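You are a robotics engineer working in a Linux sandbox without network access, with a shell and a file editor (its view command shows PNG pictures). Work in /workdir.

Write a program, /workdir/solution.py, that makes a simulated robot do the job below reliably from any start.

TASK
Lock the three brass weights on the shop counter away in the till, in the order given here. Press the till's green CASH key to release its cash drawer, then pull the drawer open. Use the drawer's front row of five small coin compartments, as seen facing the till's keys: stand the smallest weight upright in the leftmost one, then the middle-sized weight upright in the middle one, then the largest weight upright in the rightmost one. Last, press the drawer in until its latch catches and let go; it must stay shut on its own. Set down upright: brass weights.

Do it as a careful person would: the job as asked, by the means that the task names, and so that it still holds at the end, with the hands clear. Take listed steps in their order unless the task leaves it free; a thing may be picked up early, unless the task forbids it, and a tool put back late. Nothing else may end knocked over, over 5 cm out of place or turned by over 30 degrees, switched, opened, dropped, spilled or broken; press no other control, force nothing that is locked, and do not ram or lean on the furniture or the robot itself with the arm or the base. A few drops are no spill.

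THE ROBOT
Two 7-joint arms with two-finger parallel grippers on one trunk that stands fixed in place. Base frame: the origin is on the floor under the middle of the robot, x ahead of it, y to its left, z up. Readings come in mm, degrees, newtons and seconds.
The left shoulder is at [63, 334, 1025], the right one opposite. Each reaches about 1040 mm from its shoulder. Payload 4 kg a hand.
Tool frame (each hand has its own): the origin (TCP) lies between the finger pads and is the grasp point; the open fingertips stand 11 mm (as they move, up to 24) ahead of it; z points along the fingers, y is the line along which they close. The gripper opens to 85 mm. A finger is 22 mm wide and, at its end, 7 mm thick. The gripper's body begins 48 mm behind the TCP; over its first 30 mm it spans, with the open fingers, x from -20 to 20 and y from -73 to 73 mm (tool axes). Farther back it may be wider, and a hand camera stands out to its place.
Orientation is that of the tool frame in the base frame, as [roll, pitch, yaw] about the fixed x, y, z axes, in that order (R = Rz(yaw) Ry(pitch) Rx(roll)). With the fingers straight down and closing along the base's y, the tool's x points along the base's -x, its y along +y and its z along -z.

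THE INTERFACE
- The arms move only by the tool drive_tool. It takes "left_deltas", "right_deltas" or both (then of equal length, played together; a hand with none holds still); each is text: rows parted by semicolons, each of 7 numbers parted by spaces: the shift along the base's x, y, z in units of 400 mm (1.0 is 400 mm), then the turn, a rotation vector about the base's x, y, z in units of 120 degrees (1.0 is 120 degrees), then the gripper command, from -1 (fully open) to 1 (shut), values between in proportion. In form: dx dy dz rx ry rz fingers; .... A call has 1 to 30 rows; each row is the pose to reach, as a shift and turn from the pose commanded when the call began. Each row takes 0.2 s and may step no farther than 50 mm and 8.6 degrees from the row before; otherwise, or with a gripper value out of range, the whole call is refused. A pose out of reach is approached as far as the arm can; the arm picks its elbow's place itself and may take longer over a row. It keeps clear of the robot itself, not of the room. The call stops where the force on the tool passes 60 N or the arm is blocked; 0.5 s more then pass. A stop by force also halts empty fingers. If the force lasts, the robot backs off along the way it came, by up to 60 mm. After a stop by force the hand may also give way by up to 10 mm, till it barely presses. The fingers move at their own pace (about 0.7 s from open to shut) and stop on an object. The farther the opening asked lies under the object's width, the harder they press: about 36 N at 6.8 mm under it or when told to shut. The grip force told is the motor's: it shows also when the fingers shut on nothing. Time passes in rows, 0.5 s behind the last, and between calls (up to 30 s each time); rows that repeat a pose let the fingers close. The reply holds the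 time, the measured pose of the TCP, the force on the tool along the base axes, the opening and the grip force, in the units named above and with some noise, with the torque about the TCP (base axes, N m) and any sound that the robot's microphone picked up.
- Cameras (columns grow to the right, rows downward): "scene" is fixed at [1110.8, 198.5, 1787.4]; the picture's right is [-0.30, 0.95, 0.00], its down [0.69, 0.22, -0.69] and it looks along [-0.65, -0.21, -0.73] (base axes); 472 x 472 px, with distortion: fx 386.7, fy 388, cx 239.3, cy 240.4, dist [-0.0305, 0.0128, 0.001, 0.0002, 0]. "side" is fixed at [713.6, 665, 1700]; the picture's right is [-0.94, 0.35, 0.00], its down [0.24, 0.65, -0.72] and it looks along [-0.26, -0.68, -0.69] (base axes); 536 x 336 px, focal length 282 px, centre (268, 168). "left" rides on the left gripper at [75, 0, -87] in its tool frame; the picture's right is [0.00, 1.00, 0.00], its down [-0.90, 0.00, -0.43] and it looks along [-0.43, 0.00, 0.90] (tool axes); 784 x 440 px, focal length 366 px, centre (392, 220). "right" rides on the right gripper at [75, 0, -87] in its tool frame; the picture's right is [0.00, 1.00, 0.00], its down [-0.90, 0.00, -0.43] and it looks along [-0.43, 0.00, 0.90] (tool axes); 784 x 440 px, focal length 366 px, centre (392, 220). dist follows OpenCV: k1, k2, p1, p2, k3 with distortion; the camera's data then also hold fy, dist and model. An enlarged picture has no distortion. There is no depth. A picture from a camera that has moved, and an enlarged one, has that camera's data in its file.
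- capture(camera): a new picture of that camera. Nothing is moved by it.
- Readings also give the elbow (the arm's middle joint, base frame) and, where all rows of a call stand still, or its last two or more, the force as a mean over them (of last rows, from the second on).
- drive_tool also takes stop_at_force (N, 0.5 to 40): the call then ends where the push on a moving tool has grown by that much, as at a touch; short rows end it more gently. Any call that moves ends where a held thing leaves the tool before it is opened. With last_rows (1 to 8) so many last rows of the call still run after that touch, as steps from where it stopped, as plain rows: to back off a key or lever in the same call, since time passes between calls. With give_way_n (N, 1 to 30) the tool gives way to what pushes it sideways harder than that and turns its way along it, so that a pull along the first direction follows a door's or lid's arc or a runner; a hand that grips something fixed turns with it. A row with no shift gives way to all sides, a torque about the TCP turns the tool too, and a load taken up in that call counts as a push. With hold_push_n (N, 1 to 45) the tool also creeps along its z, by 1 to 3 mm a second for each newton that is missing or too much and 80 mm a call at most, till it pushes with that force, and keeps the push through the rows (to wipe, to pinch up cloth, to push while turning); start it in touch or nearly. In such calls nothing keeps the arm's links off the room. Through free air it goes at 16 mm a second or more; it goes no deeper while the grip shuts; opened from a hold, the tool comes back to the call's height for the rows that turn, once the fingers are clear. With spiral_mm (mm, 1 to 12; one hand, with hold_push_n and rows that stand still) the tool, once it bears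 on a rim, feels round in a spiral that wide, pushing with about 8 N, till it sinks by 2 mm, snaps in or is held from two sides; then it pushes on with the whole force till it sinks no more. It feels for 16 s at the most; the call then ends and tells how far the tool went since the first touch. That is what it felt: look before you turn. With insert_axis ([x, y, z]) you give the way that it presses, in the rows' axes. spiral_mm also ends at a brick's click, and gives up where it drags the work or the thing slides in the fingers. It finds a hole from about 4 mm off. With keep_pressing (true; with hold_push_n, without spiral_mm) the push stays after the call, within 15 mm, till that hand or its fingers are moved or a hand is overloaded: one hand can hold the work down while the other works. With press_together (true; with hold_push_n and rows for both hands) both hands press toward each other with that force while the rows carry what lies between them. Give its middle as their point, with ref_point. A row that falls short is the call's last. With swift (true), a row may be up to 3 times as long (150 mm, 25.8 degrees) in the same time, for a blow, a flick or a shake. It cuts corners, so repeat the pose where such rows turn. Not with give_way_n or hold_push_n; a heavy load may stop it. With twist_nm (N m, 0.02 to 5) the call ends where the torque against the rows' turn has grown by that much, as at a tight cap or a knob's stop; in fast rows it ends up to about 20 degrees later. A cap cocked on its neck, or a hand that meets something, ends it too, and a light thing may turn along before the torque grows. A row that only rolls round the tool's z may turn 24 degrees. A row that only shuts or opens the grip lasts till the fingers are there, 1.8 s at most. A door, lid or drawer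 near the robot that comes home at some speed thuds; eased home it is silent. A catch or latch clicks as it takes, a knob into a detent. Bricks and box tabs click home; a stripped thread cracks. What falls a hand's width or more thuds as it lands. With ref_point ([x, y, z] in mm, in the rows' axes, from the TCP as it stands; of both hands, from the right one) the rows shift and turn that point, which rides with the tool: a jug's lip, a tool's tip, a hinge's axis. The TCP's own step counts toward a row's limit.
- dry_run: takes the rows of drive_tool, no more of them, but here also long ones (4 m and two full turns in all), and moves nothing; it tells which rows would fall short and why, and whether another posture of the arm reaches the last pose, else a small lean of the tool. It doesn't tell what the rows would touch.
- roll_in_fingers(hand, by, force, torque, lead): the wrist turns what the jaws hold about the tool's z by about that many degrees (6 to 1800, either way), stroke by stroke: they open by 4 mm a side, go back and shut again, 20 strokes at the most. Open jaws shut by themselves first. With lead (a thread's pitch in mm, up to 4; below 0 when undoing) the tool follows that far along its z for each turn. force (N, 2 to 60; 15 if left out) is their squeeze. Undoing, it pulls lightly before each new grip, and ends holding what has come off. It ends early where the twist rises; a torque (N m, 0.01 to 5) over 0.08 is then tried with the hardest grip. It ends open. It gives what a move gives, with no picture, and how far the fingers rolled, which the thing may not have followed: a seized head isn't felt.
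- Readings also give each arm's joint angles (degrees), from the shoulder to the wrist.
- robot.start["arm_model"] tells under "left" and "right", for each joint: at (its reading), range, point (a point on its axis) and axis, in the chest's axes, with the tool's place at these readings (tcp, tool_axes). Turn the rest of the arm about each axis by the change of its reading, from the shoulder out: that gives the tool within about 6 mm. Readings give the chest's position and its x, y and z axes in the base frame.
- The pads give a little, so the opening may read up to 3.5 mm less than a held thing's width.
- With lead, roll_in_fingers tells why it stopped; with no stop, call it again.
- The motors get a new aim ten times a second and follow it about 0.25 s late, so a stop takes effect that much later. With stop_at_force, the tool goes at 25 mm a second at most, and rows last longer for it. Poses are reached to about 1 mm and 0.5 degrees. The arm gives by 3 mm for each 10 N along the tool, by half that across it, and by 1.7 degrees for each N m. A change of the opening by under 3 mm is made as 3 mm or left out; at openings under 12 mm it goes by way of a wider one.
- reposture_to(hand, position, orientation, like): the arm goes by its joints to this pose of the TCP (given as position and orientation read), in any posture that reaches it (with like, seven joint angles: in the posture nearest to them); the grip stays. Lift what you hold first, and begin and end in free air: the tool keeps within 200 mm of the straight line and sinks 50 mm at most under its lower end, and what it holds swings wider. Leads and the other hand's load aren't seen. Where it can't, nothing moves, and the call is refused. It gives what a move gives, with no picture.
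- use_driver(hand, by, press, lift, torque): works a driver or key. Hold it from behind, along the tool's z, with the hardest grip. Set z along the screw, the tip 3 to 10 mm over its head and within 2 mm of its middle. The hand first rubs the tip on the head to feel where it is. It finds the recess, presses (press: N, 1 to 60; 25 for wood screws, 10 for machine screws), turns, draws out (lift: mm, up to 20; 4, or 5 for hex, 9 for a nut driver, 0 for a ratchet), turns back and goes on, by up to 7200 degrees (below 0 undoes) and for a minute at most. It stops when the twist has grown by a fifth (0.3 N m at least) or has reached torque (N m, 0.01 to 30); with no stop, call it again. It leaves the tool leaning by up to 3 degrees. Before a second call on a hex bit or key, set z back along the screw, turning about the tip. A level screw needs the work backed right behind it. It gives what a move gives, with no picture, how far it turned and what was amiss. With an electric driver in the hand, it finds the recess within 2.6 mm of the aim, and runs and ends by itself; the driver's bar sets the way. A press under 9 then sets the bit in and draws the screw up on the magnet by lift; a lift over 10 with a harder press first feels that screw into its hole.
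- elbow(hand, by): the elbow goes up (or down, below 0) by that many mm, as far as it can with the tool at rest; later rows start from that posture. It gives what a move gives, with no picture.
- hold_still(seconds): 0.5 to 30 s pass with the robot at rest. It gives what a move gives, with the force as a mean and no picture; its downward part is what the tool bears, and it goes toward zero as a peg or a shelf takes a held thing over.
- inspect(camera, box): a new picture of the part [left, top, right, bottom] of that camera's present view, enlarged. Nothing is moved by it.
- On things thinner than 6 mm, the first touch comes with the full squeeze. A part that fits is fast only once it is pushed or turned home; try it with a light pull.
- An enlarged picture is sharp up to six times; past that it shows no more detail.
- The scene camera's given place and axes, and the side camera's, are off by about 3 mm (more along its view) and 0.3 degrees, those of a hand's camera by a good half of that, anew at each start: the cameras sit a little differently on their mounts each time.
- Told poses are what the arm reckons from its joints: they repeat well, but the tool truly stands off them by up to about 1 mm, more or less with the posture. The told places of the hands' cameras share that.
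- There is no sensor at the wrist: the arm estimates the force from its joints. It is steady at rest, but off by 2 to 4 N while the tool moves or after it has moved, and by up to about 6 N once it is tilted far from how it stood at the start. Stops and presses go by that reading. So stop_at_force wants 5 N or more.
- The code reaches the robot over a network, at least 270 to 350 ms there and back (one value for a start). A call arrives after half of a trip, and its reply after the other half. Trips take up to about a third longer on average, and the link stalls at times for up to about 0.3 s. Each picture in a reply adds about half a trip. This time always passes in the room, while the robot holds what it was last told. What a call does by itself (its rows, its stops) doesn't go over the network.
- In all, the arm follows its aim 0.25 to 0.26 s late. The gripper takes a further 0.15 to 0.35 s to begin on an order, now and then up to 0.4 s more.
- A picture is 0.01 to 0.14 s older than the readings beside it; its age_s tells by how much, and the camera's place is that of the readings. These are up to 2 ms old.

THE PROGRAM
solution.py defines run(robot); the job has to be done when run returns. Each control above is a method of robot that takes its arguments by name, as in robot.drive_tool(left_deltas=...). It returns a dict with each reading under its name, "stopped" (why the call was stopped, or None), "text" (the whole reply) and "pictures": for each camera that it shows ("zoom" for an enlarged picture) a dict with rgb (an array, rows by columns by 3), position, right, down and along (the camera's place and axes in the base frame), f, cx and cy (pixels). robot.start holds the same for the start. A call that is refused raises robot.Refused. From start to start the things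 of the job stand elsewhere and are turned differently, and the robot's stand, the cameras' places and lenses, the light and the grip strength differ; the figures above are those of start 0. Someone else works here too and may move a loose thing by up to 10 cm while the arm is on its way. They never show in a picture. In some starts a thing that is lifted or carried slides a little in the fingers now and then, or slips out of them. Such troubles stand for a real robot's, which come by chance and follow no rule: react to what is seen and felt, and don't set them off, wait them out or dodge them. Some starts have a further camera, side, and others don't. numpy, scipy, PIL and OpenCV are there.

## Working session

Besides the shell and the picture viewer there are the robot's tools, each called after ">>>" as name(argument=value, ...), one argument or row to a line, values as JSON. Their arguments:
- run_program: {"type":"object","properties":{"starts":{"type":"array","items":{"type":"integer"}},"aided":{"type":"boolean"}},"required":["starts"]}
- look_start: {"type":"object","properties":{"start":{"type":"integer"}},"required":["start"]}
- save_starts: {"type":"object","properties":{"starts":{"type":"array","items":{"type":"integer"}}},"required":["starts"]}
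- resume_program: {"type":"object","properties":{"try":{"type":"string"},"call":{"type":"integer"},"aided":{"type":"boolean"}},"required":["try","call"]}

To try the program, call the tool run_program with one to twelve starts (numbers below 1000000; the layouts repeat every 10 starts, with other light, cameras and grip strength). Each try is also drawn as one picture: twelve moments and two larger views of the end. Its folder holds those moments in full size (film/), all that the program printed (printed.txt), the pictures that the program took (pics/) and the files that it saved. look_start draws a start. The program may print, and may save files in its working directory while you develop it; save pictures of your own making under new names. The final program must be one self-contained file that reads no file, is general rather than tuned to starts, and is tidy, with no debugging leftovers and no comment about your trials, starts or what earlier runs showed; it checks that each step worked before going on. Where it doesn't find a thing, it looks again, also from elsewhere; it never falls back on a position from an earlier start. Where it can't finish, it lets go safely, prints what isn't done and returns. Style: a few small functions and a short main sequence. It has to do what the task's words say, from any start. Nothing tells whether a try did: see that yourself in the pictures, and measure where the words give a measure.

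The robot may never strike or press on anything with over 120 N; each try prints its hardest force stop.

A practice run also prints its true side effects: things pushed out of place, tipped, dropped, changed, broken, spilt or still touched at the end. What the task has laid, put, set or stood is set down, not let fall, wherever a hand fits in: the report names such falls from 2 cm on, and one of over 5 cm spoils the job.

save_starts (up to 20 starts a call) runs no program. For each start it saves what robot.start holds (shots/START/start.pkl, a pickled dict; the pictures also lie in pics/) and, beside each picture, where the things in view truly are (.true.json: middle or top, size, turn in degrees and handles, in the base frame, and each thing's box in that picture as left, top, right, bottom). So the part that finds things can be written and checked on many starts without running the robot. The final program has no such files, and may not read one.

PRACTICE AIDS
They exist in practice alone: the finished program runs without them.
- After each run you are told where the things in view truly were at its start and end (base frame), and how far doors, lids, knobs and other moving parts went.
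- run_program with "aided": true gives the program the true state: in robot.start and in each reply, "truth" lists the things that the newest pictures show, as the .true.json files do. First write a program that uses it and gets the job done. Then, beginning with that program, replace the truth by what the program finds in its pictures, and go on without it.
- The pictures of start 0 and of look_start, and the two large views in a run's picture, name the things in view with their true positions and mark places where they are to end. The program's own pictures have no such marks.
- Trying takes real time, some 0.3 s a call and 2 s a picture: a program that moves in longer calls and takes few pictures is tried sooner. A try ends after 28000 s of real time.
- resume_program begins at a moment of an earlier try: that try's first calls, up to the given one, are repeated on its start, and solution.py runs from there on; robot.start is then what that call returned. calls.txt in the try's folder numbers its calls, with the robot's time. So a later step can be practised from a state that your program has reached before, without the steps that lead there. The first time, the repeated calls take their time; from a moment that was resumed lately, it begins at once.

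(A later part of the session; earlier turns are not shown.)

```bash
cd /workdir; cat src/arms.py src/see_till.py src/looking.py
```

```text
# ---------------------------------------------------------------- arms

class Arm:
    """One arm: its readings, its kinematics and its moves. A pose is (position, rotation) of the tool."""

    def __init__(self, robot, hand):
        self.robot, self.hand, self.reading = robot, hand, robot.start
        self.side, self.grip, self.mount = 1 if hand == "left" else -1, -1.0, np.zeros(3)
        model = robot.start["arm_model"][hand]
        chest, chest_axes = robot.start["chest position"], np.array(robot.start["chest axes"])
        self.zero, (self.low, self.high) = np.array(model["at"]), np.array(model["range"]).T
        self.points, self.axes = model["point"] @ chest_axes + chest, model["axis"] @ chest_axes
        self.tcp, self.tool = model["tcp"] @ chest_axes + chest, (model["tool_axes"] @ chest_axes).T
        camera = robot.start["pictures"][hand]
        self.eye = (camera["position"] - self.position) @ self.rotation
        self.eye_axes = self.rotation.T @ np.c_[-camera["down"], camera["right"], camera["along"]]

    position = property(lambda self: np.array(self.reading[self.hand + "_position"], float))
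    rotation = property(lambda self: turn("xyz", self.reading[self.hand + "_orientation"]))
    joints = property(lambda self: np.array(self.reading[self.hand + "_joint angles"], float))
    gap = property(lambda self: self.reading[self.hand + "_finger_gap"])

    def forward(self, joints):
        """Tool places, tool axes, joint points and joint axes for many postures."""
        rotation, shift = np.tile(np.eye(3), (len(joints), 1, 1)), np.zeros((len(joints), 3))
        points, axes = [], []
        for point, axis, angles in zip(self.points, self.axes, (joints - self.zero).T):
            points.append(rotation @ point + shift)
            axes.append(rotation @ axis)
            rotation = rotation @ Rotation.from_rotvec(np.outer(angles, axis), degrees=True).as_matrix()
            shift = points[-1] - rotation @ point
        return rotation @ self.tcp + shift, rotation @ self.tool, np.stack(points, 1), np.stack(axes, 1)

    def inverse(self, joints, positions, rotations, steps, relax=0.0):
        """Postures for the poses, found from the given ones, and by how many mm they miss."""
        for _ in range(steps):
            tcp, tool, points, axes = self.forward(joints)
            error = np.c_[(positions - tcp) / 300, Rotation.from_matrix(rotations @ tool.mT).as_rotvec()]
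            jacobian = np.concatenate([np.cross(axes, tcp[:, None] - points) / 300, axes], 2).mT
            solver = jacobian.mT @ np.linalg.inv(jacobian @ jacobian.mT + 1e-3 * np.eye(6))
            off_middle = (2 * joints - self.low - self.high) / (self.high - self.low)
            centring = -relax * (off_middle ** 5 + off_middle * [0, 0, 2, 0, 0, 0, 0])
            step = centring + np.einsum("nij,nj->ni", solver, error - np.einsum("nij,nj->ni", jacobian, centring))
            step /= np.maximum(1, np.abs(step).max(1, keepdims=True) / 0.3)
            joints = np.clip(joints + np.degrees(step), self.low, self.high)
        return joints, 300 * np.linalg.norm(error, axis=1)

    def spare_reach(self, positions, rotations):
        """By how much the wrist is nearer to the shoulder than the arm is long."""
        wrists = positions - np.linalg.norm(self.tcp - self.points[5]) * rotations[..., 2]
        length = np.linalg.norm(np.diff(self.points[1:6:2], axis=0), axis=1).sum()
        return length - np.linalg.norm(wrists - self.points[1], axis=-1)

    def reaches(self, positions, rotations):
        return self.spare_reach(positions, rotations) > 8

    def clearance(self, joints, till):
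        """Room between the forearm or the hand and the robot's trunk, and between the arm and the till."""
        tcp, tool, points, _ = self.forward(joints)
        elbow, wrist = points[:, 3], points[:, 5]
        links = [elbow + share * (wrist - elbow) for share in np.linspace(0, 1, 5)]
        balls = np.stack(links + [tcp - back * tool[:, :, 2] for back in (230, 130, 40)] + [tcp + tool @ self.eye], 1)
        trunk = TRUNK + [[(10, 110), (-self.side * 330 - 50, -self.side * 330 + 50), (0, 1450)]]
        room = np.min([box_distance(balls, box) for box in trunk], axis=0)
        if till:
            room[:, :6] = np.minimum(room[:, :6], till.distance(balls[:, :6]))
        return (room - 50).min(1)

    def rate(self, positions, rotations, till):
        """For each path of poses: how comfortably the arm follows it, and from which posture."""
        seeds = [[0, 30, 0, 80, 0, bend, roll] for bend in (60, -60) for roll in (-110, 0, 110)]
        joints, count = np.tile(seeds + [self.joints], (len(positions), 1, 1)), len(seeds) + 1
        wrists = positions[:, 0] - 310 * rotations[:, 0, :, 2] - self.points[1]
        joints[:, :-1, 0] = np.degrees(np.arctan2(wrists[:, 1:2], wrists[:, :1])) * np.sign(self.axes[0, 2])
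        positions, rotations = np.repeat(positions, count, 0), np.repeat(rotations, count, 0)
        first = joints = self.inverse(joints.reshape(-1, 7), positions[:, 0], rotations[:, 0], 30, relax=0.2)[0]
        comfort = np.full(len(joints), 25.0)
        for k in range(positions.shape[1]):
            joints, miss = self.inverse(joints, positions[:, k], rotations[:, k], 12)
            first = first if k else joints
            margin = np.minimum(joints - self.low, self.high - joints).min(1)
            elbow_up = self.forward(joints)[2][:, 3, 2] > self.points[1, 2] + 80
            comfort = np.min([comfort, margin, self.clearance(joints, till)], axis=0)
            comfort[(miss > 2) | ~elbow_up] = -np.inf
        sweep = [self.clearance(self.joints + share * (first - self.joints), till) for share in np.linspace(0.1, 0.9, 9)]
        merit = comfort - np.abs(first - self.joints).max(1) / 40 - np.maximum(0, 60 - np.min(sweep, axis=0)) / 3
        merit = np.where(comfort > 4, merit, -np.inf).reshape(-1, count)
        return merit.max(1), first.reshape(-1, count, 7)[np.arange(len(merit)), merit.argmax(1)]

    def repose(self, pose, joints):
        """Go by the joints to a pose in free air. Tells whether the arm got there."""
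        orientation = Rotation.from_matrix(pose[1]).as_euler("xyz", degrees=True)
        try:
            self.reading = self.robot.reposture_to(hand=self.hand, position=pose[0].tolist(),
                                                   orientation=orientation.tolist(), like=joints.tolist())
        except self.robot.Refused as e:
            log('refused', e)
            return False
        log('  repose', self.hand, self.position, self.joints, joints, self.reading['stopped'], self.reading['time'])
        return np.linalg.norm(self.position - pose[0]) < 8

    def drive(self, shifts, spins, **options):
        """Play rows of shifts (mm) and rotation vectors (degrees). Tells whether they were cut short."""
        goal = self.position + shifts[-1]
        rows = np.c_[np.array(shifts) / 400, np.array(spins) / 120, np.full(len(shifts), self.grip)]
        text = "; ".join(" ".join(f"{value:.5f}" for value in row) for row in rows)
        self.reading = self.robot.drive_tool(**{self.hand + "_deltas": text}, **options)
        log_drive(self, len(rows))
        return bool(self.reading["stopped"]) or np.linalg.norm(self.position - goal) > 8

    def follow(self, shifts, turns, **options):
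        """Play any number of shifts and turns from the commanded pose; the first of them is none."""
        for begin in range(0, len(shifts) - 1, 30):
            rows = slice(begin + 1, begin + 31)
            if self.drive(shifts[rows] - shifts[begin], (turns[rows] * turns[begin].inv()).as_rotvec(degrees=True), **options):
                return True
        return False

    def shift(self, shift, spin=(0, 0, 0), step=30.0, **options):
        """A straight move from the commanded pose, eased in and out. Tells whether it was cut short."""
        count = max(np.linalg.norm(shift) / step, np.linalg.norm(spin) / 5.0, 1)
        shares = np.linspace(0, 1, int(np.ceil(count)) + 2)
        shares = shares if "stop_at_force" in options else (1 - np.cos(np.pi * shares)) / 2
        return self.follow(np.outer(shares, shift), Rotation.from_rotvec(np.outer(shares, spin), degrees=True), **options)

    def approach(self, position, rotation=None, **options):
        """A straight move to a pose. Tells whether it was cut short."""
        rotation = self.rotation if rotation is None else rotation
        spin = Rotation.from_matrix(rotation @ self.rotation.T).as_rotvec(degrees=True)
        return self.shift(position - self.position, spin, **options)

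    def move(self, position, rotation=None, **options):
        """A straight move that has to arrive."""
        self.approach(position, rotation, **options)
        if np.linalg.norm(self.position - position) > 6:
            raise Unfinished(f"the {self.hand} hand did not get to {np.round(position)}")

    def set_gap(self, gap):
        grip, self.grip = self.grip, float(np.clip(1 - 2 * gap / 85, -1, 1))
        if grip != self.grip:
            self.drive(np.zeros((1, 3)), np.zeros((1, 3)))
            self.drive(np.zeros((2, 3)), np.zeros((2, 3)))

    def heard_click(self):
        return any(line.startswith("heard") and "click" in line for line in self.reading["text"].split("\n"))

    def viewpoint(self, target, camera_axes, distance, above=0.0):
        """The tool pose from which the hand camera sees the target, so many degrees above the picture's middle."""
        rotation = Rotation.from_matrix(camera_axes @ turn("y", -above) @ self.eye_axes.T).as_matrix()
        return target - distance * camera_axes[:, 2] - rotation @ self.eye, rotation

    def picture(self):
        return log_picture(self.robot.capture(camera=self.hand), self)["pictures"][self.hand]


class Rig:
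    """Both arms, of which one works while the other waits aside, and what is known of the room."""

    def __init__(self, robot):
        self.robot, self.till, self.ground = robot, None, None
        self.arms, self.parked = [Arm(robot, "left"), Arm(robot, "right")], set()
        self.weights = [Weight(*entry) for entry in WEIGHTS]

    def free_air(self, position):
        """A place over this one from which an arm may swing round."""
        local = self.till.local(position)
        return position if local[2] > FREE_AIR - 10 else self.till.world([local[0] - 60, local[1], FREE_AIR])

    def rise(self, arm):
        if self.till and self.till.local(arm.position)[2] < FREE_AIR - 10:
            lift = max(0, 130 - self.till.local(arm.position)[2])
            if lift > 10:
                arm.shift(lift * UP)
            arm.approach(self.free_air(arm.position))

    def park(self, arm):
        if arm not in self.parked:
            self.rise(arm)
            spot = np.array([200.0, arm.side * 620.0, 1260.0])
            rotations = np.array([aim(arm.side * 60, 10, roll) for roll in range(0, 360, 45)])
            merits, postures = arm.rate(np.tile(spot, (8, 1, 1)), rotations[:, None], self.till)
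            if not any(arm.repose((spot, rotations[k]), postures[k]) for k in np.argsort(-merits)[:3]):
                raise Unfinished(f"the {arm.hand} arm could not be moved aside")
            self.parked.add(arm)

    def begin(self, costs, positions, rotations, arms=None):
        """Choose the best of some paths for either arm and bring that arm to its start: (arm, the path's index)."""
        costs, positions, rotations = np.array(costs, float), np.array(positions), np.array(rotations)
        queues = {arm: [k for k in np.argsort(costs) if arm.reaches(positions[k], rotations[k]).all()] for arm in arms or self.arms}
        for first in range(0, 800, 200):
            ranked = []
            for arm, queue in queues.items():
                if batch := queue[first:first + 200]:
                    merits, postures = arm.rate(positions[batch], rotations[batch], self.till)
                    merits -= costs[batch] + 6 * (arm in self.parked)
                    ranked += [entry + (arm,) for entry in zip(merits, batch, postures) if np.isfinite(entry[0])]
            for merit, k, posture, arm in sorted(ranked, key=lambda entry: -entry[0])[:4]:
                log('chosen', arm.hand, k, round(merit, 1), round(costs[k], 1), len(ranked), [len(q) for q in queues.values()])
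                for other in self.arms:
                    self.rise(other) if other is arm else self.park(other)
                self.parked.discard(arm)
                if arm.repose((positions[k, 0], rotations[k, 0]), posture):
                    return arm, k
        raise OutOfReach("no arm reaches there")

    def begin_path(self, options, arms=None):
        """As begin, for options (cost, tool axes, places); gives the arm and the poses after the start."""
        if not options:
            raise OutOfReach("there is no room for the hand")
        costs, tools, places = zip(*options)
        places = np.array([[self.free_air(path[0]), *path] for path in places])
        arm, k = self.begin(costs, places, np.repeat(np.array(tools)[:, None], places.shape[1], 1), arms)
        return arm, [(place, tools[k]) for place in places[k, 1:]]

# ---------------------------------------------------------------- finding the till

class View:
    """A picture with its camera."""

    def __init__(self, picture, mount=(0, 0, 0)):
        """The mount is how far the camera truly sits from its given place, in its own axes."""
        self.rgb = np.asarray(picture["rgb"], np.float32)
        self.brightness = np.log(self.rgb[..., 1] + 15)
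        self.axes = np.c_[picture["right"], picture["down"], picture["along"]]
        self.position = picture["position"] + self.axes @ mount
        self.focus = np.array([picture["f"], picture.get("fy", picture["f"])])
        self.centre = np.array([picture["cx"], picture["cy"]]) - 0.5
        self.barrel = picture.get("dist", [0])[0]

    def project(self, points):
        local = (points - self.position) @ self.axes
        flat = local[..., :2] / np.maximum(local[..., 2:], 1)
        spread = np.minimum((flat ** 2).sum(-1, keepdims=True), 2)
        return self.centre + self.focus * flat * (1 + self.barrel * spread)

    def hit(self, pixels, height):
        """Where the rays through these pixels pass a height."""
        flat = (np.asarray(pixels) - self.centre) / self.focus
        flat = flat / (1 + self.barrel * (flat ** 2).sum(-1, keepdims=True))
        rays = flat @ self.axes[:, :2].T + self.axes[:, 2]
        return self.position + rays * (height - self.position[2]) / np.minimum(rays[..., 2:], -1e-3)

    def sample(self, image, points):
        """The image's values at these points of the room; nan outside the picture."""
        pixels = np.moveaxis(self.project(points), -1, 0)[::-1]
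        return ndimage.map_coordinates(image, pixels, order=1, cval=np.nan)


def on_keypad(up, left, above=0.0):
    """Till coordinates of places on the slope of the key tops, measured from the CASH key."""
    return CASH_KEY + np.stack(np.broadcast_arrays(up, left, above), -1) @ turn("y", -KEY_SLOPE).T


def keypad_pattern(step):
    """Points on and around the keypad, and a pattern that is bright on the cream keys."""
    up, left = np.mgrid[-24:96.1:step, -24:168.1:step].reshape(2, -1)
    row, column = np.round(up / KEY_PITCH), np.round(left / KEY_PITCH)
    off_middle = np.maximum(np.abs(up - row * KEY_PITCH), np.abs(left - column * KEY_PITCH))
    is_key = np.isin(row, range(4)) & np.isin(column, (0, 1, 2, 4, 5, 6))
    keep = ~((column == 0) & np.isin(row, (0, 3))) & ~(is_key & (off_middle < 5))
    pattern = (is_key * np.clip((10.5 - off_middle) / 2 + 0.5, 0, 1))[keep]
    trend = np.c_[np.ones(len(up)), up, left, up * left, up ** 2, left ** 2][keep]
    trend = np.linalg.qr(trend)[0]
    pattern -= trend @ (trend.T @ pattern)
    return on_keypad(up, left, -3.0)[keep], pattern / np.linalg.norm(pattern), trend


def keypad_match(view, poses, pattern):
    """Correlation of the picture with the keypad, for till poses given as (x, y, z, heading)."""
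    points, pattern, trend = pattern
    rotations = Rotation.from_euler("z", poses[:, 3:], degrees=True).as_matrix()
    values = view.sample(view.brightness, points @ rotations.mT + poses[:, None, :3])
    values = np.nan_to_num(values, nan=np.median(view.brightness[::9, ::9]))
    values -= values @ trend @ trend.T
    return values @ pattern / (np.linalg.norm(values, axis=1) + 1e-6)


def climb(score, start, steps, rounds=7):
    """Raise a score that takes many candidates at once, by ever finer steps: (score, values)."""
    best, random = np.array(start, float), np.random.default_rng(0)
    for scale in 0.5 ** np.arange(rounds):
        for _ in range(12):
            ways = np.r_[np.eye(len(best)), np.linalg.qr(random.normal(size=(len(best), len(best))))[0]]
            candidates = best + np.r_[0 * ways[:1], ways, -ways] * steps * scale
            scores = score(candidates)
            best = candidates[scores.argmax()]
            if scores.argmax() == 0:
                break
    return scores.max(), best


def spot_till(view):
    """Search for the keypad beside each green glow that may be the till's display: (match, pose)."""
    red, green, blue = np.moveaxis(view.rgb, 2, 0)
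    glow = ndimage.gaussian_filter(np.maximum(0, green - np.maximum(red, blue) - 12), 2)
    labels, count = ndimage.label(ndimage.binary_dilation(glow > 8, iterations=3))
    sums = ndimage.sum(glow, labels, range(1, count + 1))
    display = on_keypad(116.0, 59.5, -6.0)
    coarse, fine, found = keypad_pattern(6), keypad_pattern(3), [(0.0, None)]
    for label in np.argsort(-sums)[:4] + 1:
        pixel = ndimage.center_of_mass(glow, labels, label)[::-1]
        seeds = np.array([np.r_[view.hit(pixel, height) - turn("z", heading) @ display, heading]
                          for height in range(900, 1250, 20) for heading in range(-120, 121, 4)])
        scores = keypad_match(view, seeds, coarse)
        for seed in seeds[np.argsort(-scores)[:4]]:
            found.append(fit_keypad(view, seed, fine))
    return max(found, key=lambda entry: entry[0])


def fit_keypad(view, pose, pattern):
    """Refine a till pose, moving the keypad's middle across and along the line of sight."""
    start = pose[:3] + turn("z", pose[3]) @ KEYPAD_MIDDLE
    sight = (start - view.position) / 200

    def poses(changes):
        rotations = Rotation.from_euler("z", changes[:, 3:] + pose[3], degrees=True)
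        places = start + changes[:, :3] * [1, 1, 0] + np.outer(changes[:, 2], sight)
        return np.c_[places - rotations.apply(KEYPAD_MIDDLE), changes[:, 3] + pose[3]]

    match, change = climb(lambda changes: keypad_match(view, poses(changes), pattern), np.zeros(4), [4, 4, 4, 2])
    return match, poses(change[None])[0]


# ---------------------------------------------------------------- looking about

def search_pictures(rig):
    """Pictures that may show the till: first those at hand, then from other places."""
    yield rig.robot.start["pictures"].values()
    for arm in rig.arms:
        rig.park(arm)
    fixed = [name for name in rig.robot.start["pictures"] if name not in ("left", "right")]
    yield [rig.robot.capture(camera=name)["pictures"][name] for name in fixed]
    for bearing in (-20, 20, -50, 50):
        poses = [rig.arms[0].viewpoint(turn("z", bearing) @ [720, 0, 1050], aim(bearing, tilt, 0), 480) for tilt in (25, 35, 45)]
        try:
            arm, _ = rig.begin([0, 1, 2], [[pose[0]] for pose in poses], [[pose[1]] for pose in poses])
        except OutOfReach:
            continue
        yield [arm.picture()]


def view_keypad(rig, arm, earlier):
    """Look at the keypad from a pose unlike the earlier ones: (camera axes, the till's pose as it seems)."""
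    till, options = rig.till, []
    for heading, tilt, roll, distance in itertools.product((-60, -30, 0, 30, 60), (0, 17, 32, 45), range(0, 360, 45), (240, 330)):
        axes = till.aim(heading, tilt, roll)
        position, tool = arm.viewpoint(till.world(KEYPAD_MIDDLE), axes, distance)
        if (tilt or not heading) and till.local(position)[2] > FREE_AIR + 30:
            alike = sum(np.trace(axes.T @ other) + 1 for other, _ in earlier)
            options.append((8 * alike + abs(tilt - 17) / 5 + abs(heading) / 30 + distance / 20, tool, [position]))
    rig.begin_path(options, [arm])
    view = View(arm.picture())
    match, pose = spot_till(view)
    if match < KEYPAD_MATCH:
        raise Unfinished("the keypad is not to be seen")
    return view.axes, fit_keypad(view, pose, keypad_pattern(1.3))[1]


def measure_till(rig):
    """Find the till's place, and how the hand cameras sit on their mounts, from close views of the keypad."""
    rows, values, headings = [], [], []
    for number, arm in enumerate(rig.arms):
        sights = []
        try:
            for _ in range(3):
                sights.append(view_keypad(rig, arm, sights))
        except Unfinished:
            pass
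        for axes, pose in sights:
            rows.append(np.c_[np.eye(3), -axes * (number == 0), -axes * (number == 1)])
            values.append(pose[:3] + turn("z", pose[3]) @ KEYPAD_MIDDLE)
            headings.append(pose[3])
            log('keypad', arm.hand, values[-1], pose)
    if not rows:
        return False
    mounts_are_small = 0.3 * np.eye(9)[3:]
    solution = np.linalg.lstsq(np.concatenate(rows + [mounts_are_small]), np.concatenate(values + [np.zeros(6)]))[0]
    middle, rig.arms[0].mount, rig.arms[1].mount = solution.reshape(3, 3)
    rig.till = Till(middle - turn("z", np.median(headings)) @ KEYPAD_MIDDLE, np.median(headings))
    log('till', rig.till.origin, rig.till.heading, solution[3:], np.concatenate(rows) @ solution - np.concatenate(values))
    return True


def find_till(rig):
    for pictures in search_pictures(rig):
        match, pose = max((spot_till(View(picture)) for picture in pictures), key=lambda found: found[0])
        if match > KEYPAD_MATCH:
            rig.till = Till(pose[:3], pose[3])
            if measure_till(rig):
                rig.ground = Ground(rig.till)
                return
    raise Unfinished("the till was not found")


def look(rig, spot, variety=0.0):
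    """Take two pictures of a spot from above; renew what is known of the weights and things about it."""
    till, ground, options = rig.till, rig.ground, []
    ground.update(rig.weights)
    leans = [(0, 0)] + list(itertools.product(range(-180, 180, 45), (12, 25, 38)))
    for (heading, tilt), roll, distance, side in itertools.product(leans, range(-180, 180, 45), (270, 330), (-1, 1)):
        position, tool = rig.arms[0].viewpoint(spot, till.aim(heading, tilt, roll - heading), distance, above=13)
        half = till.world([24, 38 * side, 0]) - till.origin
        cost = tilt / 2.5 + distance / 30 + 6 * abs(np.sin(np.radians(roll))) + variety * np.random.random()
        options.append((cost, tool, [position - half, position + half]))
    tools, places = (np.array(part) for part in list(zip(*options))[1:])
    free = np.all([ground.room(places[:, k] - 25 * UP, tools, 85, 24) >= 10 for k in (0, 1)], axis=0)
    arm, poses = rig.begin_path(list(itertools.compress(options, free)))
    arm.set_gap(85)
    views = []
    for pose in poses:
        arm.approach(*pose)
        views.append(hand_view(arm))
    map_things(views, ground)
    find_weights(views, rig.weights, ground)
    for weight in rig.weights:
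        if weight.seen:
            ground.forget(weight.points(), 8)
    log_look(rig, spot)


def find_weight(rig, weight, variety=0.0):
    """Look for a weight where it should be, then farther and farther from there. Tells whether it was seen."""
    till, ground = rig.till, rig.ground
    spots = [till.world([x, y, 15]) for x in (135, 270) for y in (320, 540, 760)]
    if weight.middle is None:
        spots.sort(key=lambda spot: ground.known[ground.cells(spot)])
        spots += [till.world([135, y, 15]) for y in (-320, -540)]
    else:
        spots += [till.world([x, y, 40]) for x in (SLOT_X - till.out, -20) for y in (90, -90)] + [till.world([120, 60, 130])]
        spots = [weight.middle] + sorted(spots, key=lambda spot: np.linalg.norm(spot - weight.middle))
    weight.seen = False
    for number, spot in enumerate(spots + spots[:4]):
        try:
            look(rig, spot, variety + weight.tries + 25 * (number >= len(spots)))
        except OutOfReach:
            continue
        if weight.seen:
            break
    return weight.seen
```

```bash
cd /workdir; cat src/see_weights.py src/drawer.py
```

```text
# ---------------------------------------------------------------- finding the weights

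def finger_mask(view, arm):
    """Where the hand's own fingers hide the room."""
    tool = hand_points(arm.gap, tip_length(arm.gap))
    mask = np.zeros(view.rgb.shape[:2], np.uint8)
    for side, (near, far) in itertools.product((-1, 1), ((-24, 40), (-47, -15))):
        part = tool[(side * tool[:, 1] > 0) & (tool[:, 2] > near) & (tool[:, 2] < far)]
        part = np.r_[part, part * [1, 0, 1] + [0, side * arm.gap / 2, 0]]
        cv2.fillConvexPoly(mask, cv2.convexHull(view.project(arm.position + part @ arm.rotation.T).astype(np.int32)), 1)
    return widen(mask, 7) > 0


def brass_evidence(view):
    """For each pixel from -1 (not brass) to 1 (brass); 0 where the picture can't tell."""
    smooth = cv2.GaussianBlur(view.rgb, (0, 0), 0.9)
    red, green, blue = np.moveaxis(np.log(smooth + 6), 2, 0)
    yellow = green - blue - 1.1 * np.maximum(red - green, 0.1) - 4 * np.maximum(green - red, 0)
    evidence = np.clip((yellow - 0.26) / 0.1, -1, 1)
    evidence = np.minimum(evidence, np.clip((smooth[..., 0] / widen(smooth[..., 0], 8) - 0.3) / 0.15, 0, 1))
    evidence[smooth[..., 0] > 248] = -0.2
    evidence[smooth[..., 0] < 18] = -0.6
    solid = ndimage.binary_opening(evidence > 0.5)
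    glint = cv2.morphologyEx(green, cv2.MORPH_TOPHAT, np.ones((9, 9))) > 0.15
    solid |= glint & ndimage.binary_dilation(solid, iterations=4)
    evidence[ndimage.binary_fill_holes(solid)] = 1
    evidence[view.hidden] = 0
    return evidence


def edge_field(view):
    """For each pixel a complex number: how clear an edge it lies on, at twice the angle of that edge."""
    smooth = np.log(cv2.GaussianBlur(view.rgb, (0, 0), 0.8) + 30)
    down, right = np.gradient(smooth, axis=(0, 1))
    strength = (down ** 2 + right ** 2).sum(2)
    field = ((down - 1j * right) ** 2).sum(2) / (0.6 * strength + 0.4 * widen(strength, 2) + 0.002)
    return ndimage.gaussian_filter(field * ~view.hidden, 0.8)


def hand_view(arm):
    view = View(arm.picture(), arm.mount)
    view.hidden = finger_mask(view, arm)
    view.evidence, view.edges = brass_evidence(view), edge_field(view)
    return view


@functools.cache
def contours():
    """A weight's rims and flanks: points, steps along them, and which are visible from each degree off its axis."""
    points, steps = [], []
    for low, high, radius in WEIGHT_SHAPE:
        for side, height in itertools.product((-1, 1), np.arange(low + 0.04, high, 0.08)):
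            points.append([0, side * radius, height])
            steps.append([0, 0, 0.08])
        for height, angle in itertools.product((low, high) if radius > 0.2 else (), np.arange(0, 2 * np.pi, 0.08 / radius)):
            points.append([radius * np.cos(angle), radius * np.sin(angle), height])
            steps.append([-0.08 * np.sin(angle), 0.08 * np.cos(angle), 0])
    march = np.array(points)[:, None] + directions(0, np.arange(181))[:, None, None] * np.arange(0.02, 1.5, 0.03)[:, None]
    hidden = np.any([(march[..., 2] > low) & (march[..., 2] < high) & (np.hypot(march[..., 0], march[..., 1]) < radius - 0.001)
                     for low, high, radius in WEIGHT_SHAPE], axis=(0, 3))
    return np.array(points) - WEIGHT_MIDDLE * UP, np.array(steps), ~hidden


def frames_facing(point, middles, axes):
    """For many poses of a weight, its axes as rows, with x on the side toward a point."""
    sides = np.cross(axes, point - middles) + 1e-6
    sides /= np.linalg.norm(sides, axis=1, keepdims=True)
    return np.stack([np.cross(sides, axes), sides, axes], 1)


def edge_support(view, middles, axes, size):
    """For many poses of a weight: how much of its contours, in diameters, the picture shows as edges."""
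    points, steps, visible = contours()
    frames, sights = size * frames_facing(view.position, middles, axes), view.position - middles
    distances = np.linalg.norm(sights, axis=1, keepdims=True)
    places = middles[:, None] + points @ frames
    along = (view.project(places + steps @ frames) - view.project(places)) @ [1, 1j] + 1e-9
    support = np.nan_to_num((view.sample(view.edges, places) * np.conj(along) / along).real)
    shown = visible[np.degrees(np.arccos(np.clip((axes * sights / distances).sum(1), -1, 1))).round().astype(int)]
    return ((support - 0.15) * shown * np.abs(along) * distances / view.focus[0] / size).sum(1)


class Patch:
    """The rays that some views send near a spot, with what they saw."""

    def __init__(self, views, spot, radius, ground):
        parts = [self.rays(view, spot, radius, ground) for view in views]
        self.origin, self.ray, self.free, evidence = (np.concatenate(part).astype(np.float32) for part in zip(*parts))
        self.views, self.spot, self.ground = views, spot, ground
        self.brass, self.other = np.maximum(evidence, 0), np.maximum(-evidence, 0)
        self.floor = ground.till.origin[2] + (SLOT_FLOOR if ground.till.in_drawer(spot) else 0)

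    @staticmethod
    def rays(view, spot, radius, ground):
        """Origins (from the spot), directions, lengths up to the till or the counter, and evidence."""
        disc = np.mgrid[-1:1:50j, -1:1:50j].reshape(2, -1).T
        distance = np.linalg.norm(spot - view.position)
        targets = spot + radius * disc[np.hypot(*disc.T) <= 1] @ frame_along((spot - view.position) / distance)[:, :2].T
        rays = (targets - view.position) / np.linalg.norm(targets - view.position, axis=1, keepdims=True)
        depths = distance + np.arange(-90, 60, 2.0)
        blocked = ground.height(view.position + rays[:, None] * depths[:, None], ground.fixed) < 0
        free = np.where(blocked.any(1), depths[blocked.argmax(1)] + 3, np.inf)
        return np.tile(view.position - spot, (len(rays), 1)), rays, free, np.nan_to_num(view.sample(view.evidence, targets))

    def outline(self, middles, axes, size, swell=0.0):
        """For many poses of a weight: which rays meet it, and which of them it mirrors upward, into the light."""
        offset, axes = (middles - self.spot).astype(np.float32), axes.astype(np.float32)
        slope = axes @ self.ray.T + 1e-6
        level = axes @ self.origin.T - (offset * axes).sum(1, keepdims=True)
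        flat = np.maximum(1 - slope ** 2, 1e-6)
        lead = (self.origin * self.ray).sum(1) - offset @ self.ray.T - level * slope
        far = (self.origin ** 2).sum(1) - 2 * offset @ self.origin.T + (offset ** 2).sum(1, keepdims=True) - level ** 2
        nearest, miss, met, lit = -lead / flat, far - lead ** 2 / flat, False, False
        for low, high, radius in WEIGHT_SHAPE:
            half = np.sqrt(np.maximum((radius * size + swell) ** 2 - miss, 0) / flat)
            ends = (low - WEIGHT_MIDDLE) * size - swell, (high - WEIGHT_MIDDLE) * size + swell
            one, other = ((end - level) / slope for end in ends)
            entry = np.maximum(nearest - half, np.minimum(one, other))
            hit = entry < np.minimum(np.minimum(nearest + half, np.maximum(one, other)), self.free)
            radial_z = self.origin[:, 2] - offset[:, 2:] + entry * self.ray[:, 2] - (level + entry * slope) * axes[:, 2:]
            bounce = np.where(entry > nearest - half, -slope * axes[:, 2:], half * flat * radial_z / (radius * size) ** 2)
            met, lit = met | hit, lit | hit & (self.ray[:, 2] + 2 * bounce > 0.2)
        return met, lit

    def score(self, middles, axes, size):
        """For many poses of a weight: how well they agree with the colours, the edges and the till's walls."""
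        met, lit = self.outline(middles, axes, size)
        colours = (met @ (self.brass - 0.25 * self.other) - 0.75 * (lit @ self.other)) / (self.brass.sum() + 20)
        edges = np.mean([edge_support(view, middles, axes, size) for view in self.views], axis=0)
        core = middles[:, None] + (size - 11) * contours()[0][::3] @ frames_facing(self.views[0].position, middles, axes)
        return colours + 0.2 * edges - (self.ground.height(core, self.ground.widened_till) < 0).mean(1)

    def quality(self, middle, axis, size):
        """From 0 to 1: how well a weight so placed agrees with the brass seen there."""
        (met, lit), (near, _) = (self.outline(middle[None], axis[None], size, swell) for swell in (0, 0.25 * size))
        missing = 0.25 * met @ self.other + 0.75 * lit @ self.other + 0.1 * met @ (1 - self.brass - self.other)
        return float((met @ self.brass / (near @ self.brass + missing + 1))[0])


def directions(headings, leans):
    """Unit vectors that lean from the vertical toward the headings."""
    headings, leans = np.broadcast_arrays(np.radians(headings), np.radians(leans))
    return np.stack([np.sin(leans) * np.cos(headings), np.sin(leans) * np.sin(headings), np.cos(leans)], -1)


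def resting_height(axes, size):
    """How high the middle of a weight is above the floor that it touches."""
    rise, level = axes[..., 2], np.sqrt(np.maximum(0, 1 - axes[..., 2] ** 2))
    return size * np.max([radius * level - (end - WEIGHT_MIDDLE) * rise for *ends, radius in WEIGHT_SHAPE for end in ends], axis=0)


def fit_resting(patch, size, lean, headings):
    """Fit a weight that stands (lean 0) or lies (lean 90) on the floor: (score, middle, axis)."""
    height = patch.floor + resting_height(directions(0, lean), size)

    def poses(values):
        return np.c_[values[:, :2], np.full(len(values), height)], directions(values[:, 2], lean)

    sight = patch.origin.mean(0)
    centre, offsets = patch.spot + sight * (height - patch.spot[2]) / sight[2], (-4, 0, 4) if lean else range(-9, 10, 3)
    seeds = np.array([[centre[0] + x, centre[1] + y, heading] for x in offsets for y in offsets for heading in headings])
    fits = [climb(lambda values: patch.score(*poses(values), size), seed, [2, 2, 8], 4)
            for seed in seeds[np.argsort(-patch.score(*poses(seeds), size))[:3]]]
    score, best = max(fits, key=lambda fit: fit[0])
    return score, *(part[0] for part in poses(best[None]))


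def fit_freely(patch, size, axis):
    """Fit a weight that may lean on something: (score, middle, axis)."""
    def poses(values):
        axes = np.c_[values[:, 3:], np.ones(len(values))] @ frame_along(axis).T
        axes /= np.linalg.norm(axes, axis=1, keepdims=True)
        middles = patch.spot + values[:, :3]
        return np.c_[middles[:, :2], np.maximum(middles[:, 2], patch.floor + resting_height(axes, size))], axes

    score, best = climb(lambda values: patch.score(*poses(values), size), np.zeros(5), [3, 3, 8, 0.3, 0.3], 4)
    return score, *(part[0] for part in poses(best[None]))


def fit_weight(patch, sizes):
    """The size and pose that explain a patch best, plain standing and lying preferred: (score, middle, axis, size)."""
    best = max([(*fit_resting(patch, size, lean, headings), size) for size in sizes
                for lean, headings in ((0, [0]), (90, range(0, 360, 20)))], key=lambda fit: fit[0])
    if best[0] < 1.15 or best[2][2] < 0.5:
        axes = np.concatenate([directions(np.arange(0, 360, 30), lean) for lean in (30, 60, 90, 120, 150)] + [[UP, -UP]])
        spots = np.tile(patch.spot, (len(axes), 1))
        free = max([(*fit_freely(patch, size, axis), size) for size in sizes
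                    for axis in axes[np.argsort(-patch.score(spots, axes, size))[:6]]], key=lambda fit: fit[0])
        patch.dbg = (best[0], free[0])
        best = free if free[0] > best[0] + 0.12 and free[2][2] < 0.96 else best
    return best


def brass_spots(views, ground):
    """The places of the brass things that both views show, with their apparent widths."""
    first, second = views
    labels, _ = ndimage.label(ndimage.binary_opening(first.evidence > 0, iterations=2))
    for label in np.flatnonzero(np.bincount(labels.ravel())[1:] > 150) + 1:
        pixels = np.argwhere(labels == label)[:, ::-1]
        heights = ground.till.origin[2] + np.arange(10, 190, 3.0)
        some = pixels[::len(pixels) // 150]
        agreement = [np.nan_to_num(second.sample(second.evidence, first.hit(some, height))).mean() for height in heights]
        spot = first.hit(pixels.mean(0), heights[ndimage.gaussian_filter1d(agreement, 1).argmax()])
        width = 2 * np.sqrt(len(pixels) / np.pi) * ((spot - first.position) @ first.axes[:, 2]) / first.focus[0]
        if max(agreement) > 0.3 and 14 < width < 85 and all(in_sight(view, spot) for view in views):
            yield spot, width


def in_sight(view, point):
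    column, row = view.project(point).astype(int)
    return 35 < column < view.hidden.shape[1] - 35 and 35 < row < view.hidden.shape[0] - 35 \
        and not view.hidden[row - 10:row + 10, column - 10:column + 10].any()


def erase(views, weight):
    """Take a weight that is accounted for out of the evidence."""
    for view in views:
        cv2.fillConvexPoly(view.evidence, cv2.convexHull(view.project(weight.points()).astype(np.int32)), 0)


def find_weights(views, weights, ground):
    """Fit a weight to each brass thing in view; one that is no longer where it was counts as unseen."""
    for weight in weights:
        if weight.seen and all(in_sight(view, weight.middle) for view in views):
            patch = Patch(views, weight.middle, 1.2 * weight.size, ground)
            weight.seen = patch.quality(weight.middle, weight.axis, weight.size) > 0.7
    by_size, found = {weight.size: weight for weight in weights}, []
    for _ in range(2):
        fits = []
        for spot, width in brass_spots(views, ground):
            patch = Patch(views, spot, max(1.15 * width, 30), ground)
            score, middle, axis, size = fit_weight(patch, by_size)
            fits.append((patch.quality(middle, axis, size), score, by_size[size], middle, axis))
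            log('  fit', ground.till.local(spot), round(width), size, round(fits[-1][0], 2), round(score, 2), ground.till.local(middle), axis, getattr(patch, 'dbg', None))
        for quality, score, weight, middle, axis in sorted(fits, key=lambda fit: -fit[0]):
            if quality + 0.3 * score > 0.8 and weight not in found:
                weight.middle, weight.axis, weight.seen = middle, axis, True
                weight.home = middle if weight.home is None else weight.home
                found.append(weight)
                erase(views, weight)


def blind_spots(view, ground):
    """Where a picture tells nothing about the things on the counter: at the fingers, the weights and the till."""
    pixels = np.mgrid[0:view.rgb.shape[0]:4, 0:view.rgb.shape[1]:4][::-1].transpose(1, 2, 0)
    till = np.any([ground.height(view.hit(pixels, ground.till.origin[2] + height), ground.widened_till) < 0
                   for height in (10, 50, 80, 100, 130, 160, 190)], axis=0)
    blind = view.hidden | ndimage.binary_opening(view.evidence > 0) | np.kron(till, np.ones((4, 4), bool))
    return widen(blind.astype(np.float32), 4)


def raised_points(views, masks, ground):
    """Points that stand above the counter, from their shift between two views."""
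    first, second = views
    pixels = np.mgrid[0:first.rgb.shape[0]:2, 0:first.rgb.shape[1]:2][::-1].transpose(1, 2, 0).astype(float)
    images = [np.log(cv2.GaussianBlur(view.rgb, (0, 0), 1.2) + 25) for view in views]
    heights, costs = np.r_[-880, -150:-10:10, -6:100:3], []
    for height in heights:
        places = second.project(first.hit(pixels, ground.till.origin[2] + height)).astype(np.float32)
        change = images[0][::2, ::2] - cv2.remap(images[1], places, None, cv2.INTER_LINEAR)
        blind = masks[0][::2, ::2] + cv2.remap(masks[1], places, None, cv2.INTER_LINEAR, borderValue=1)
        cost = (cv2.blur(change ** 2, (7, 7)) - 0.9 * cv2.blur(change, (7, 7)) ** 2).sum(2)
        costs.append(np.where(cv2.blur(blind, (7, 7)) > 0.01, np.inf, cost))
    costs = np.array(costs)
    level, best = costs[np.abs(heights) < 5].min(0), heights[costs.argmin(0)]
    raised = np.isfinite(level) & (best > 5) & (best < 96) & (level > 2.5 * costs.min(0) + np.median(level[np.isfinite(level)]))
    raised = ndimage.binary_opening(raised & (np.abs(best - ndimage.median_filter(best, 5)) <= 3), np.ones((3, 3)))
    return first.hit(pixels[raised], ground.till.origin[2] + best[raised, None])


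def map_things(views, ground):
    """Add the things that stand on the part of the counter which both views show."""
    masks = [blind_spots(view, ground) for view in views]
    one, other = (raised_points(views[::way], masks[::way], ground) for way in (1, -1))
    if len(one) and len(other):
        heights = ground.stamp(one[spatial.KDTree(other).query(one)[0] < 3], 5)
        ground.things = np.where(ground.fixed == 0, np.maximum(heights, ground.things), ground.VOID)
    shown = np.all([view.sample(widen(view.hidden.astype(np.float32), 12), ground.places(5) + height * UP) == 0
                    for view in views for height in (0, UNSEEN_HEIGHT)], axis=0)
    ground.known |= np.kron(shown, np.ones((5, 5), bool))


# ---------------------------------------------------------------- the key and the drawer

def press_key(rig, force):
    """Press the CASH key with shut fingers. Tells whether the latch clicked."""
    till, options = rig.till, []
    stroke = till.aim(0, KEY_SLOPE, 0)[:, 2]
    for roll, ahead, aside in itertools.product((0, 90, 180, 270), (0, 10, 20), (-20, -10, 0, 10, 20)):
        tool = till.aim(0, KEY_SLOPE + ahead, 0) @ turn("x", aside) @ turn("z", roll)
        touch = till.world(on_keypad(-3.0, -3.0)) - tip_length(0) * tool[:, 2]
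        options.append((np.hypot(ahead, aside) / 2, tool, [touch - 90 * tool[:, 2], touch - 16 * stroke, touch + 10 * stroke]))
    arm, (above, near, deep) = rig.begin_path(options)
    arm.set_gap(0)
    arm.move(*near)
    arm.approach(*deep, step=3, stop_at_force=force)
    clicked = arm.heard_click()
    arm.move(*above)
    return clicked


def pull_lip(rig):
    """Pinch the pull from the side and draw the drawer out a little. Tells whether it came."""
    till, options = rig.till, []
    pull = till.world([-70, 0, 0]) - till.origin
    for heading, pitch, along in itertools.product((-55, -45, -30, -15, 0, 15, 30, 45, 55), (8, 15), (-45, 0, 45)):
        tool = till.aim(heading, 90 - pitch, 90 if heading < 0 else -90)
        reach = tip_length(30) * np.cos(np.radians(heading)) + 11 * abs(np.sin(np.radians(heading)))
        grip = till.world([20 - reach - till.out, along, PULL_GRIP_Z + (pitch - 10) * 0.3])
        back = -45 * np.r_[tool[:2, 2], 0]
        path = [grip + 1.5 * back + (FREE_AIR - 60) * UP, grip + back, grip, grip + pull + back, grip + pull + back + 170 * UP]
        options.append((abs(heading) / 15 + pitch / 4, tool, path))
    arm, (_, near, grip, _, _) = rig.begin_path(options)
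    arm.set_gap(55)
    arm.move(*near)
    arm.approach(*grip, step=6, stop_at_force=8)
    arm.set_gap(0)
    start = arm.position
    if 20 < arm.gap < 36:
        arm.shift(pull, step=6, stop_at_force=16)
    travel = till.local(start)[0] - till.local(arm.position)[0]
    till.out += travel if travel > 10 else 0
    arm.set_gap(55)
    arm.shift(near[0] - grip[0])
    arm.shift(170 * UP)
    return till.out > 50


def slide_drawer(rig):
    """Pinch the drawer's front panel from above and draw it to its place. Tells whether it is there."""
    till, options = rig.till, []
    inside = [weight for weight in rig.weights if weight.middle is not None and till.in_drawer(weight.middle)]
    for roll, tilt, along in itertools.product((0, 180), (-15, 0, 15), (-125, -62, 0, 62, 125)):
        tool = till.aim(-90, tilt, roll)
        here, there = (till.world([PANEL_X - out, along, PANEL_TOP - 11]) - tip_length(10) * tool[:, 2] for out in (till.out, DRAWER_OUT))
        in_the_way = sum(np.linalg.norm((weight.middle - here)[:2]) < 75 for weight in inside)
        options.append((abs(tilt) / 3 + abs(along) / 50 + 20 * in_the_way, tool, [here + 30 * UP, here, there, there + 130 * UP]))
    arm, (near, here, there, _) = rig.begin_path(options)
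    opening = 60 if till.out > 120 else 32
    arm.set_gap(opening)
    arm.move(*near)
    if not arm.approach(*here, step=5, stop_at_force=8):
        arm.set_gap(0)
    pinched = 7 < arm.gap < 20
    if pinched:
        arm.shift(there[0] - here[0], step=14)
        till.out = PANEL_X - till.local(arm.position)[0]
    log('out', till.out, pinched)
    arm.set_gap(32)
    arm.shift(60 * UP)
    for weight in inside:
        weight.seen = False
    return pinched and till.out > DRAWER_OUT - 15


def open_drawer(rig):
    for force in (9, 13, 17):
        clicked = press_key(rig, force)
        log('click', clicked)
        if (clicked or force > 10) and pull_lip(rig):
            break
    else:
        raise Unfinished("the drawer did not come free")
    if not any(slide_drawer(rig) for _ in range(3)):
        raise Unfinished("the drawer did not come out")


def shut_drawer(rig):
    """Ease the drawer in with shut fingers till its latch catches."""
    till, options = rig.till, []
    for tilt, roll, along in itertools.product((0, 10, 20, 30), (0, 180), (-40, 0, 40)):
        tool = till.aim(0, tilt, roll)
        reach = tip_length(0) * tool[:, 2] + 11 * till.aim(0, tilt, 0)[:, 0]
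        places = [till.world([-out, along, 54]) - reach for out in (till.out + 25, 30, -12, 50)]
        options.append((abs(tilt - 20) / 5 + abs(along) / 40, tool, places + [places[-1] + 170 * UP]))
    arm, (near, nearly, beyond, back, _) = rig.begin_path(options)
    arm.set_gap(0)
    arm.move(near[0] + 100 * UP, near[1])
    arm.move(*near)
    arm.approach(*nearly, step=12)
    clicked = arm.heard_click()
    for force in (20, 30, 40):
        arm.approach(*beyond, step=4, stop_at_force=force)
        clicked |= arm.heard_click()
        till.out = till.local(beyond[0])[0] - till.local(arm.position)[0] - 12
        log('home', till.out, clicked)
        if clicked and till.out < 9:
            break
        arm.move(*nearly)
    arm.move(*back)
    if not (clicked and till.out < 9):
        raise Unfinished("the drawer's latch was not heard to catch")
```

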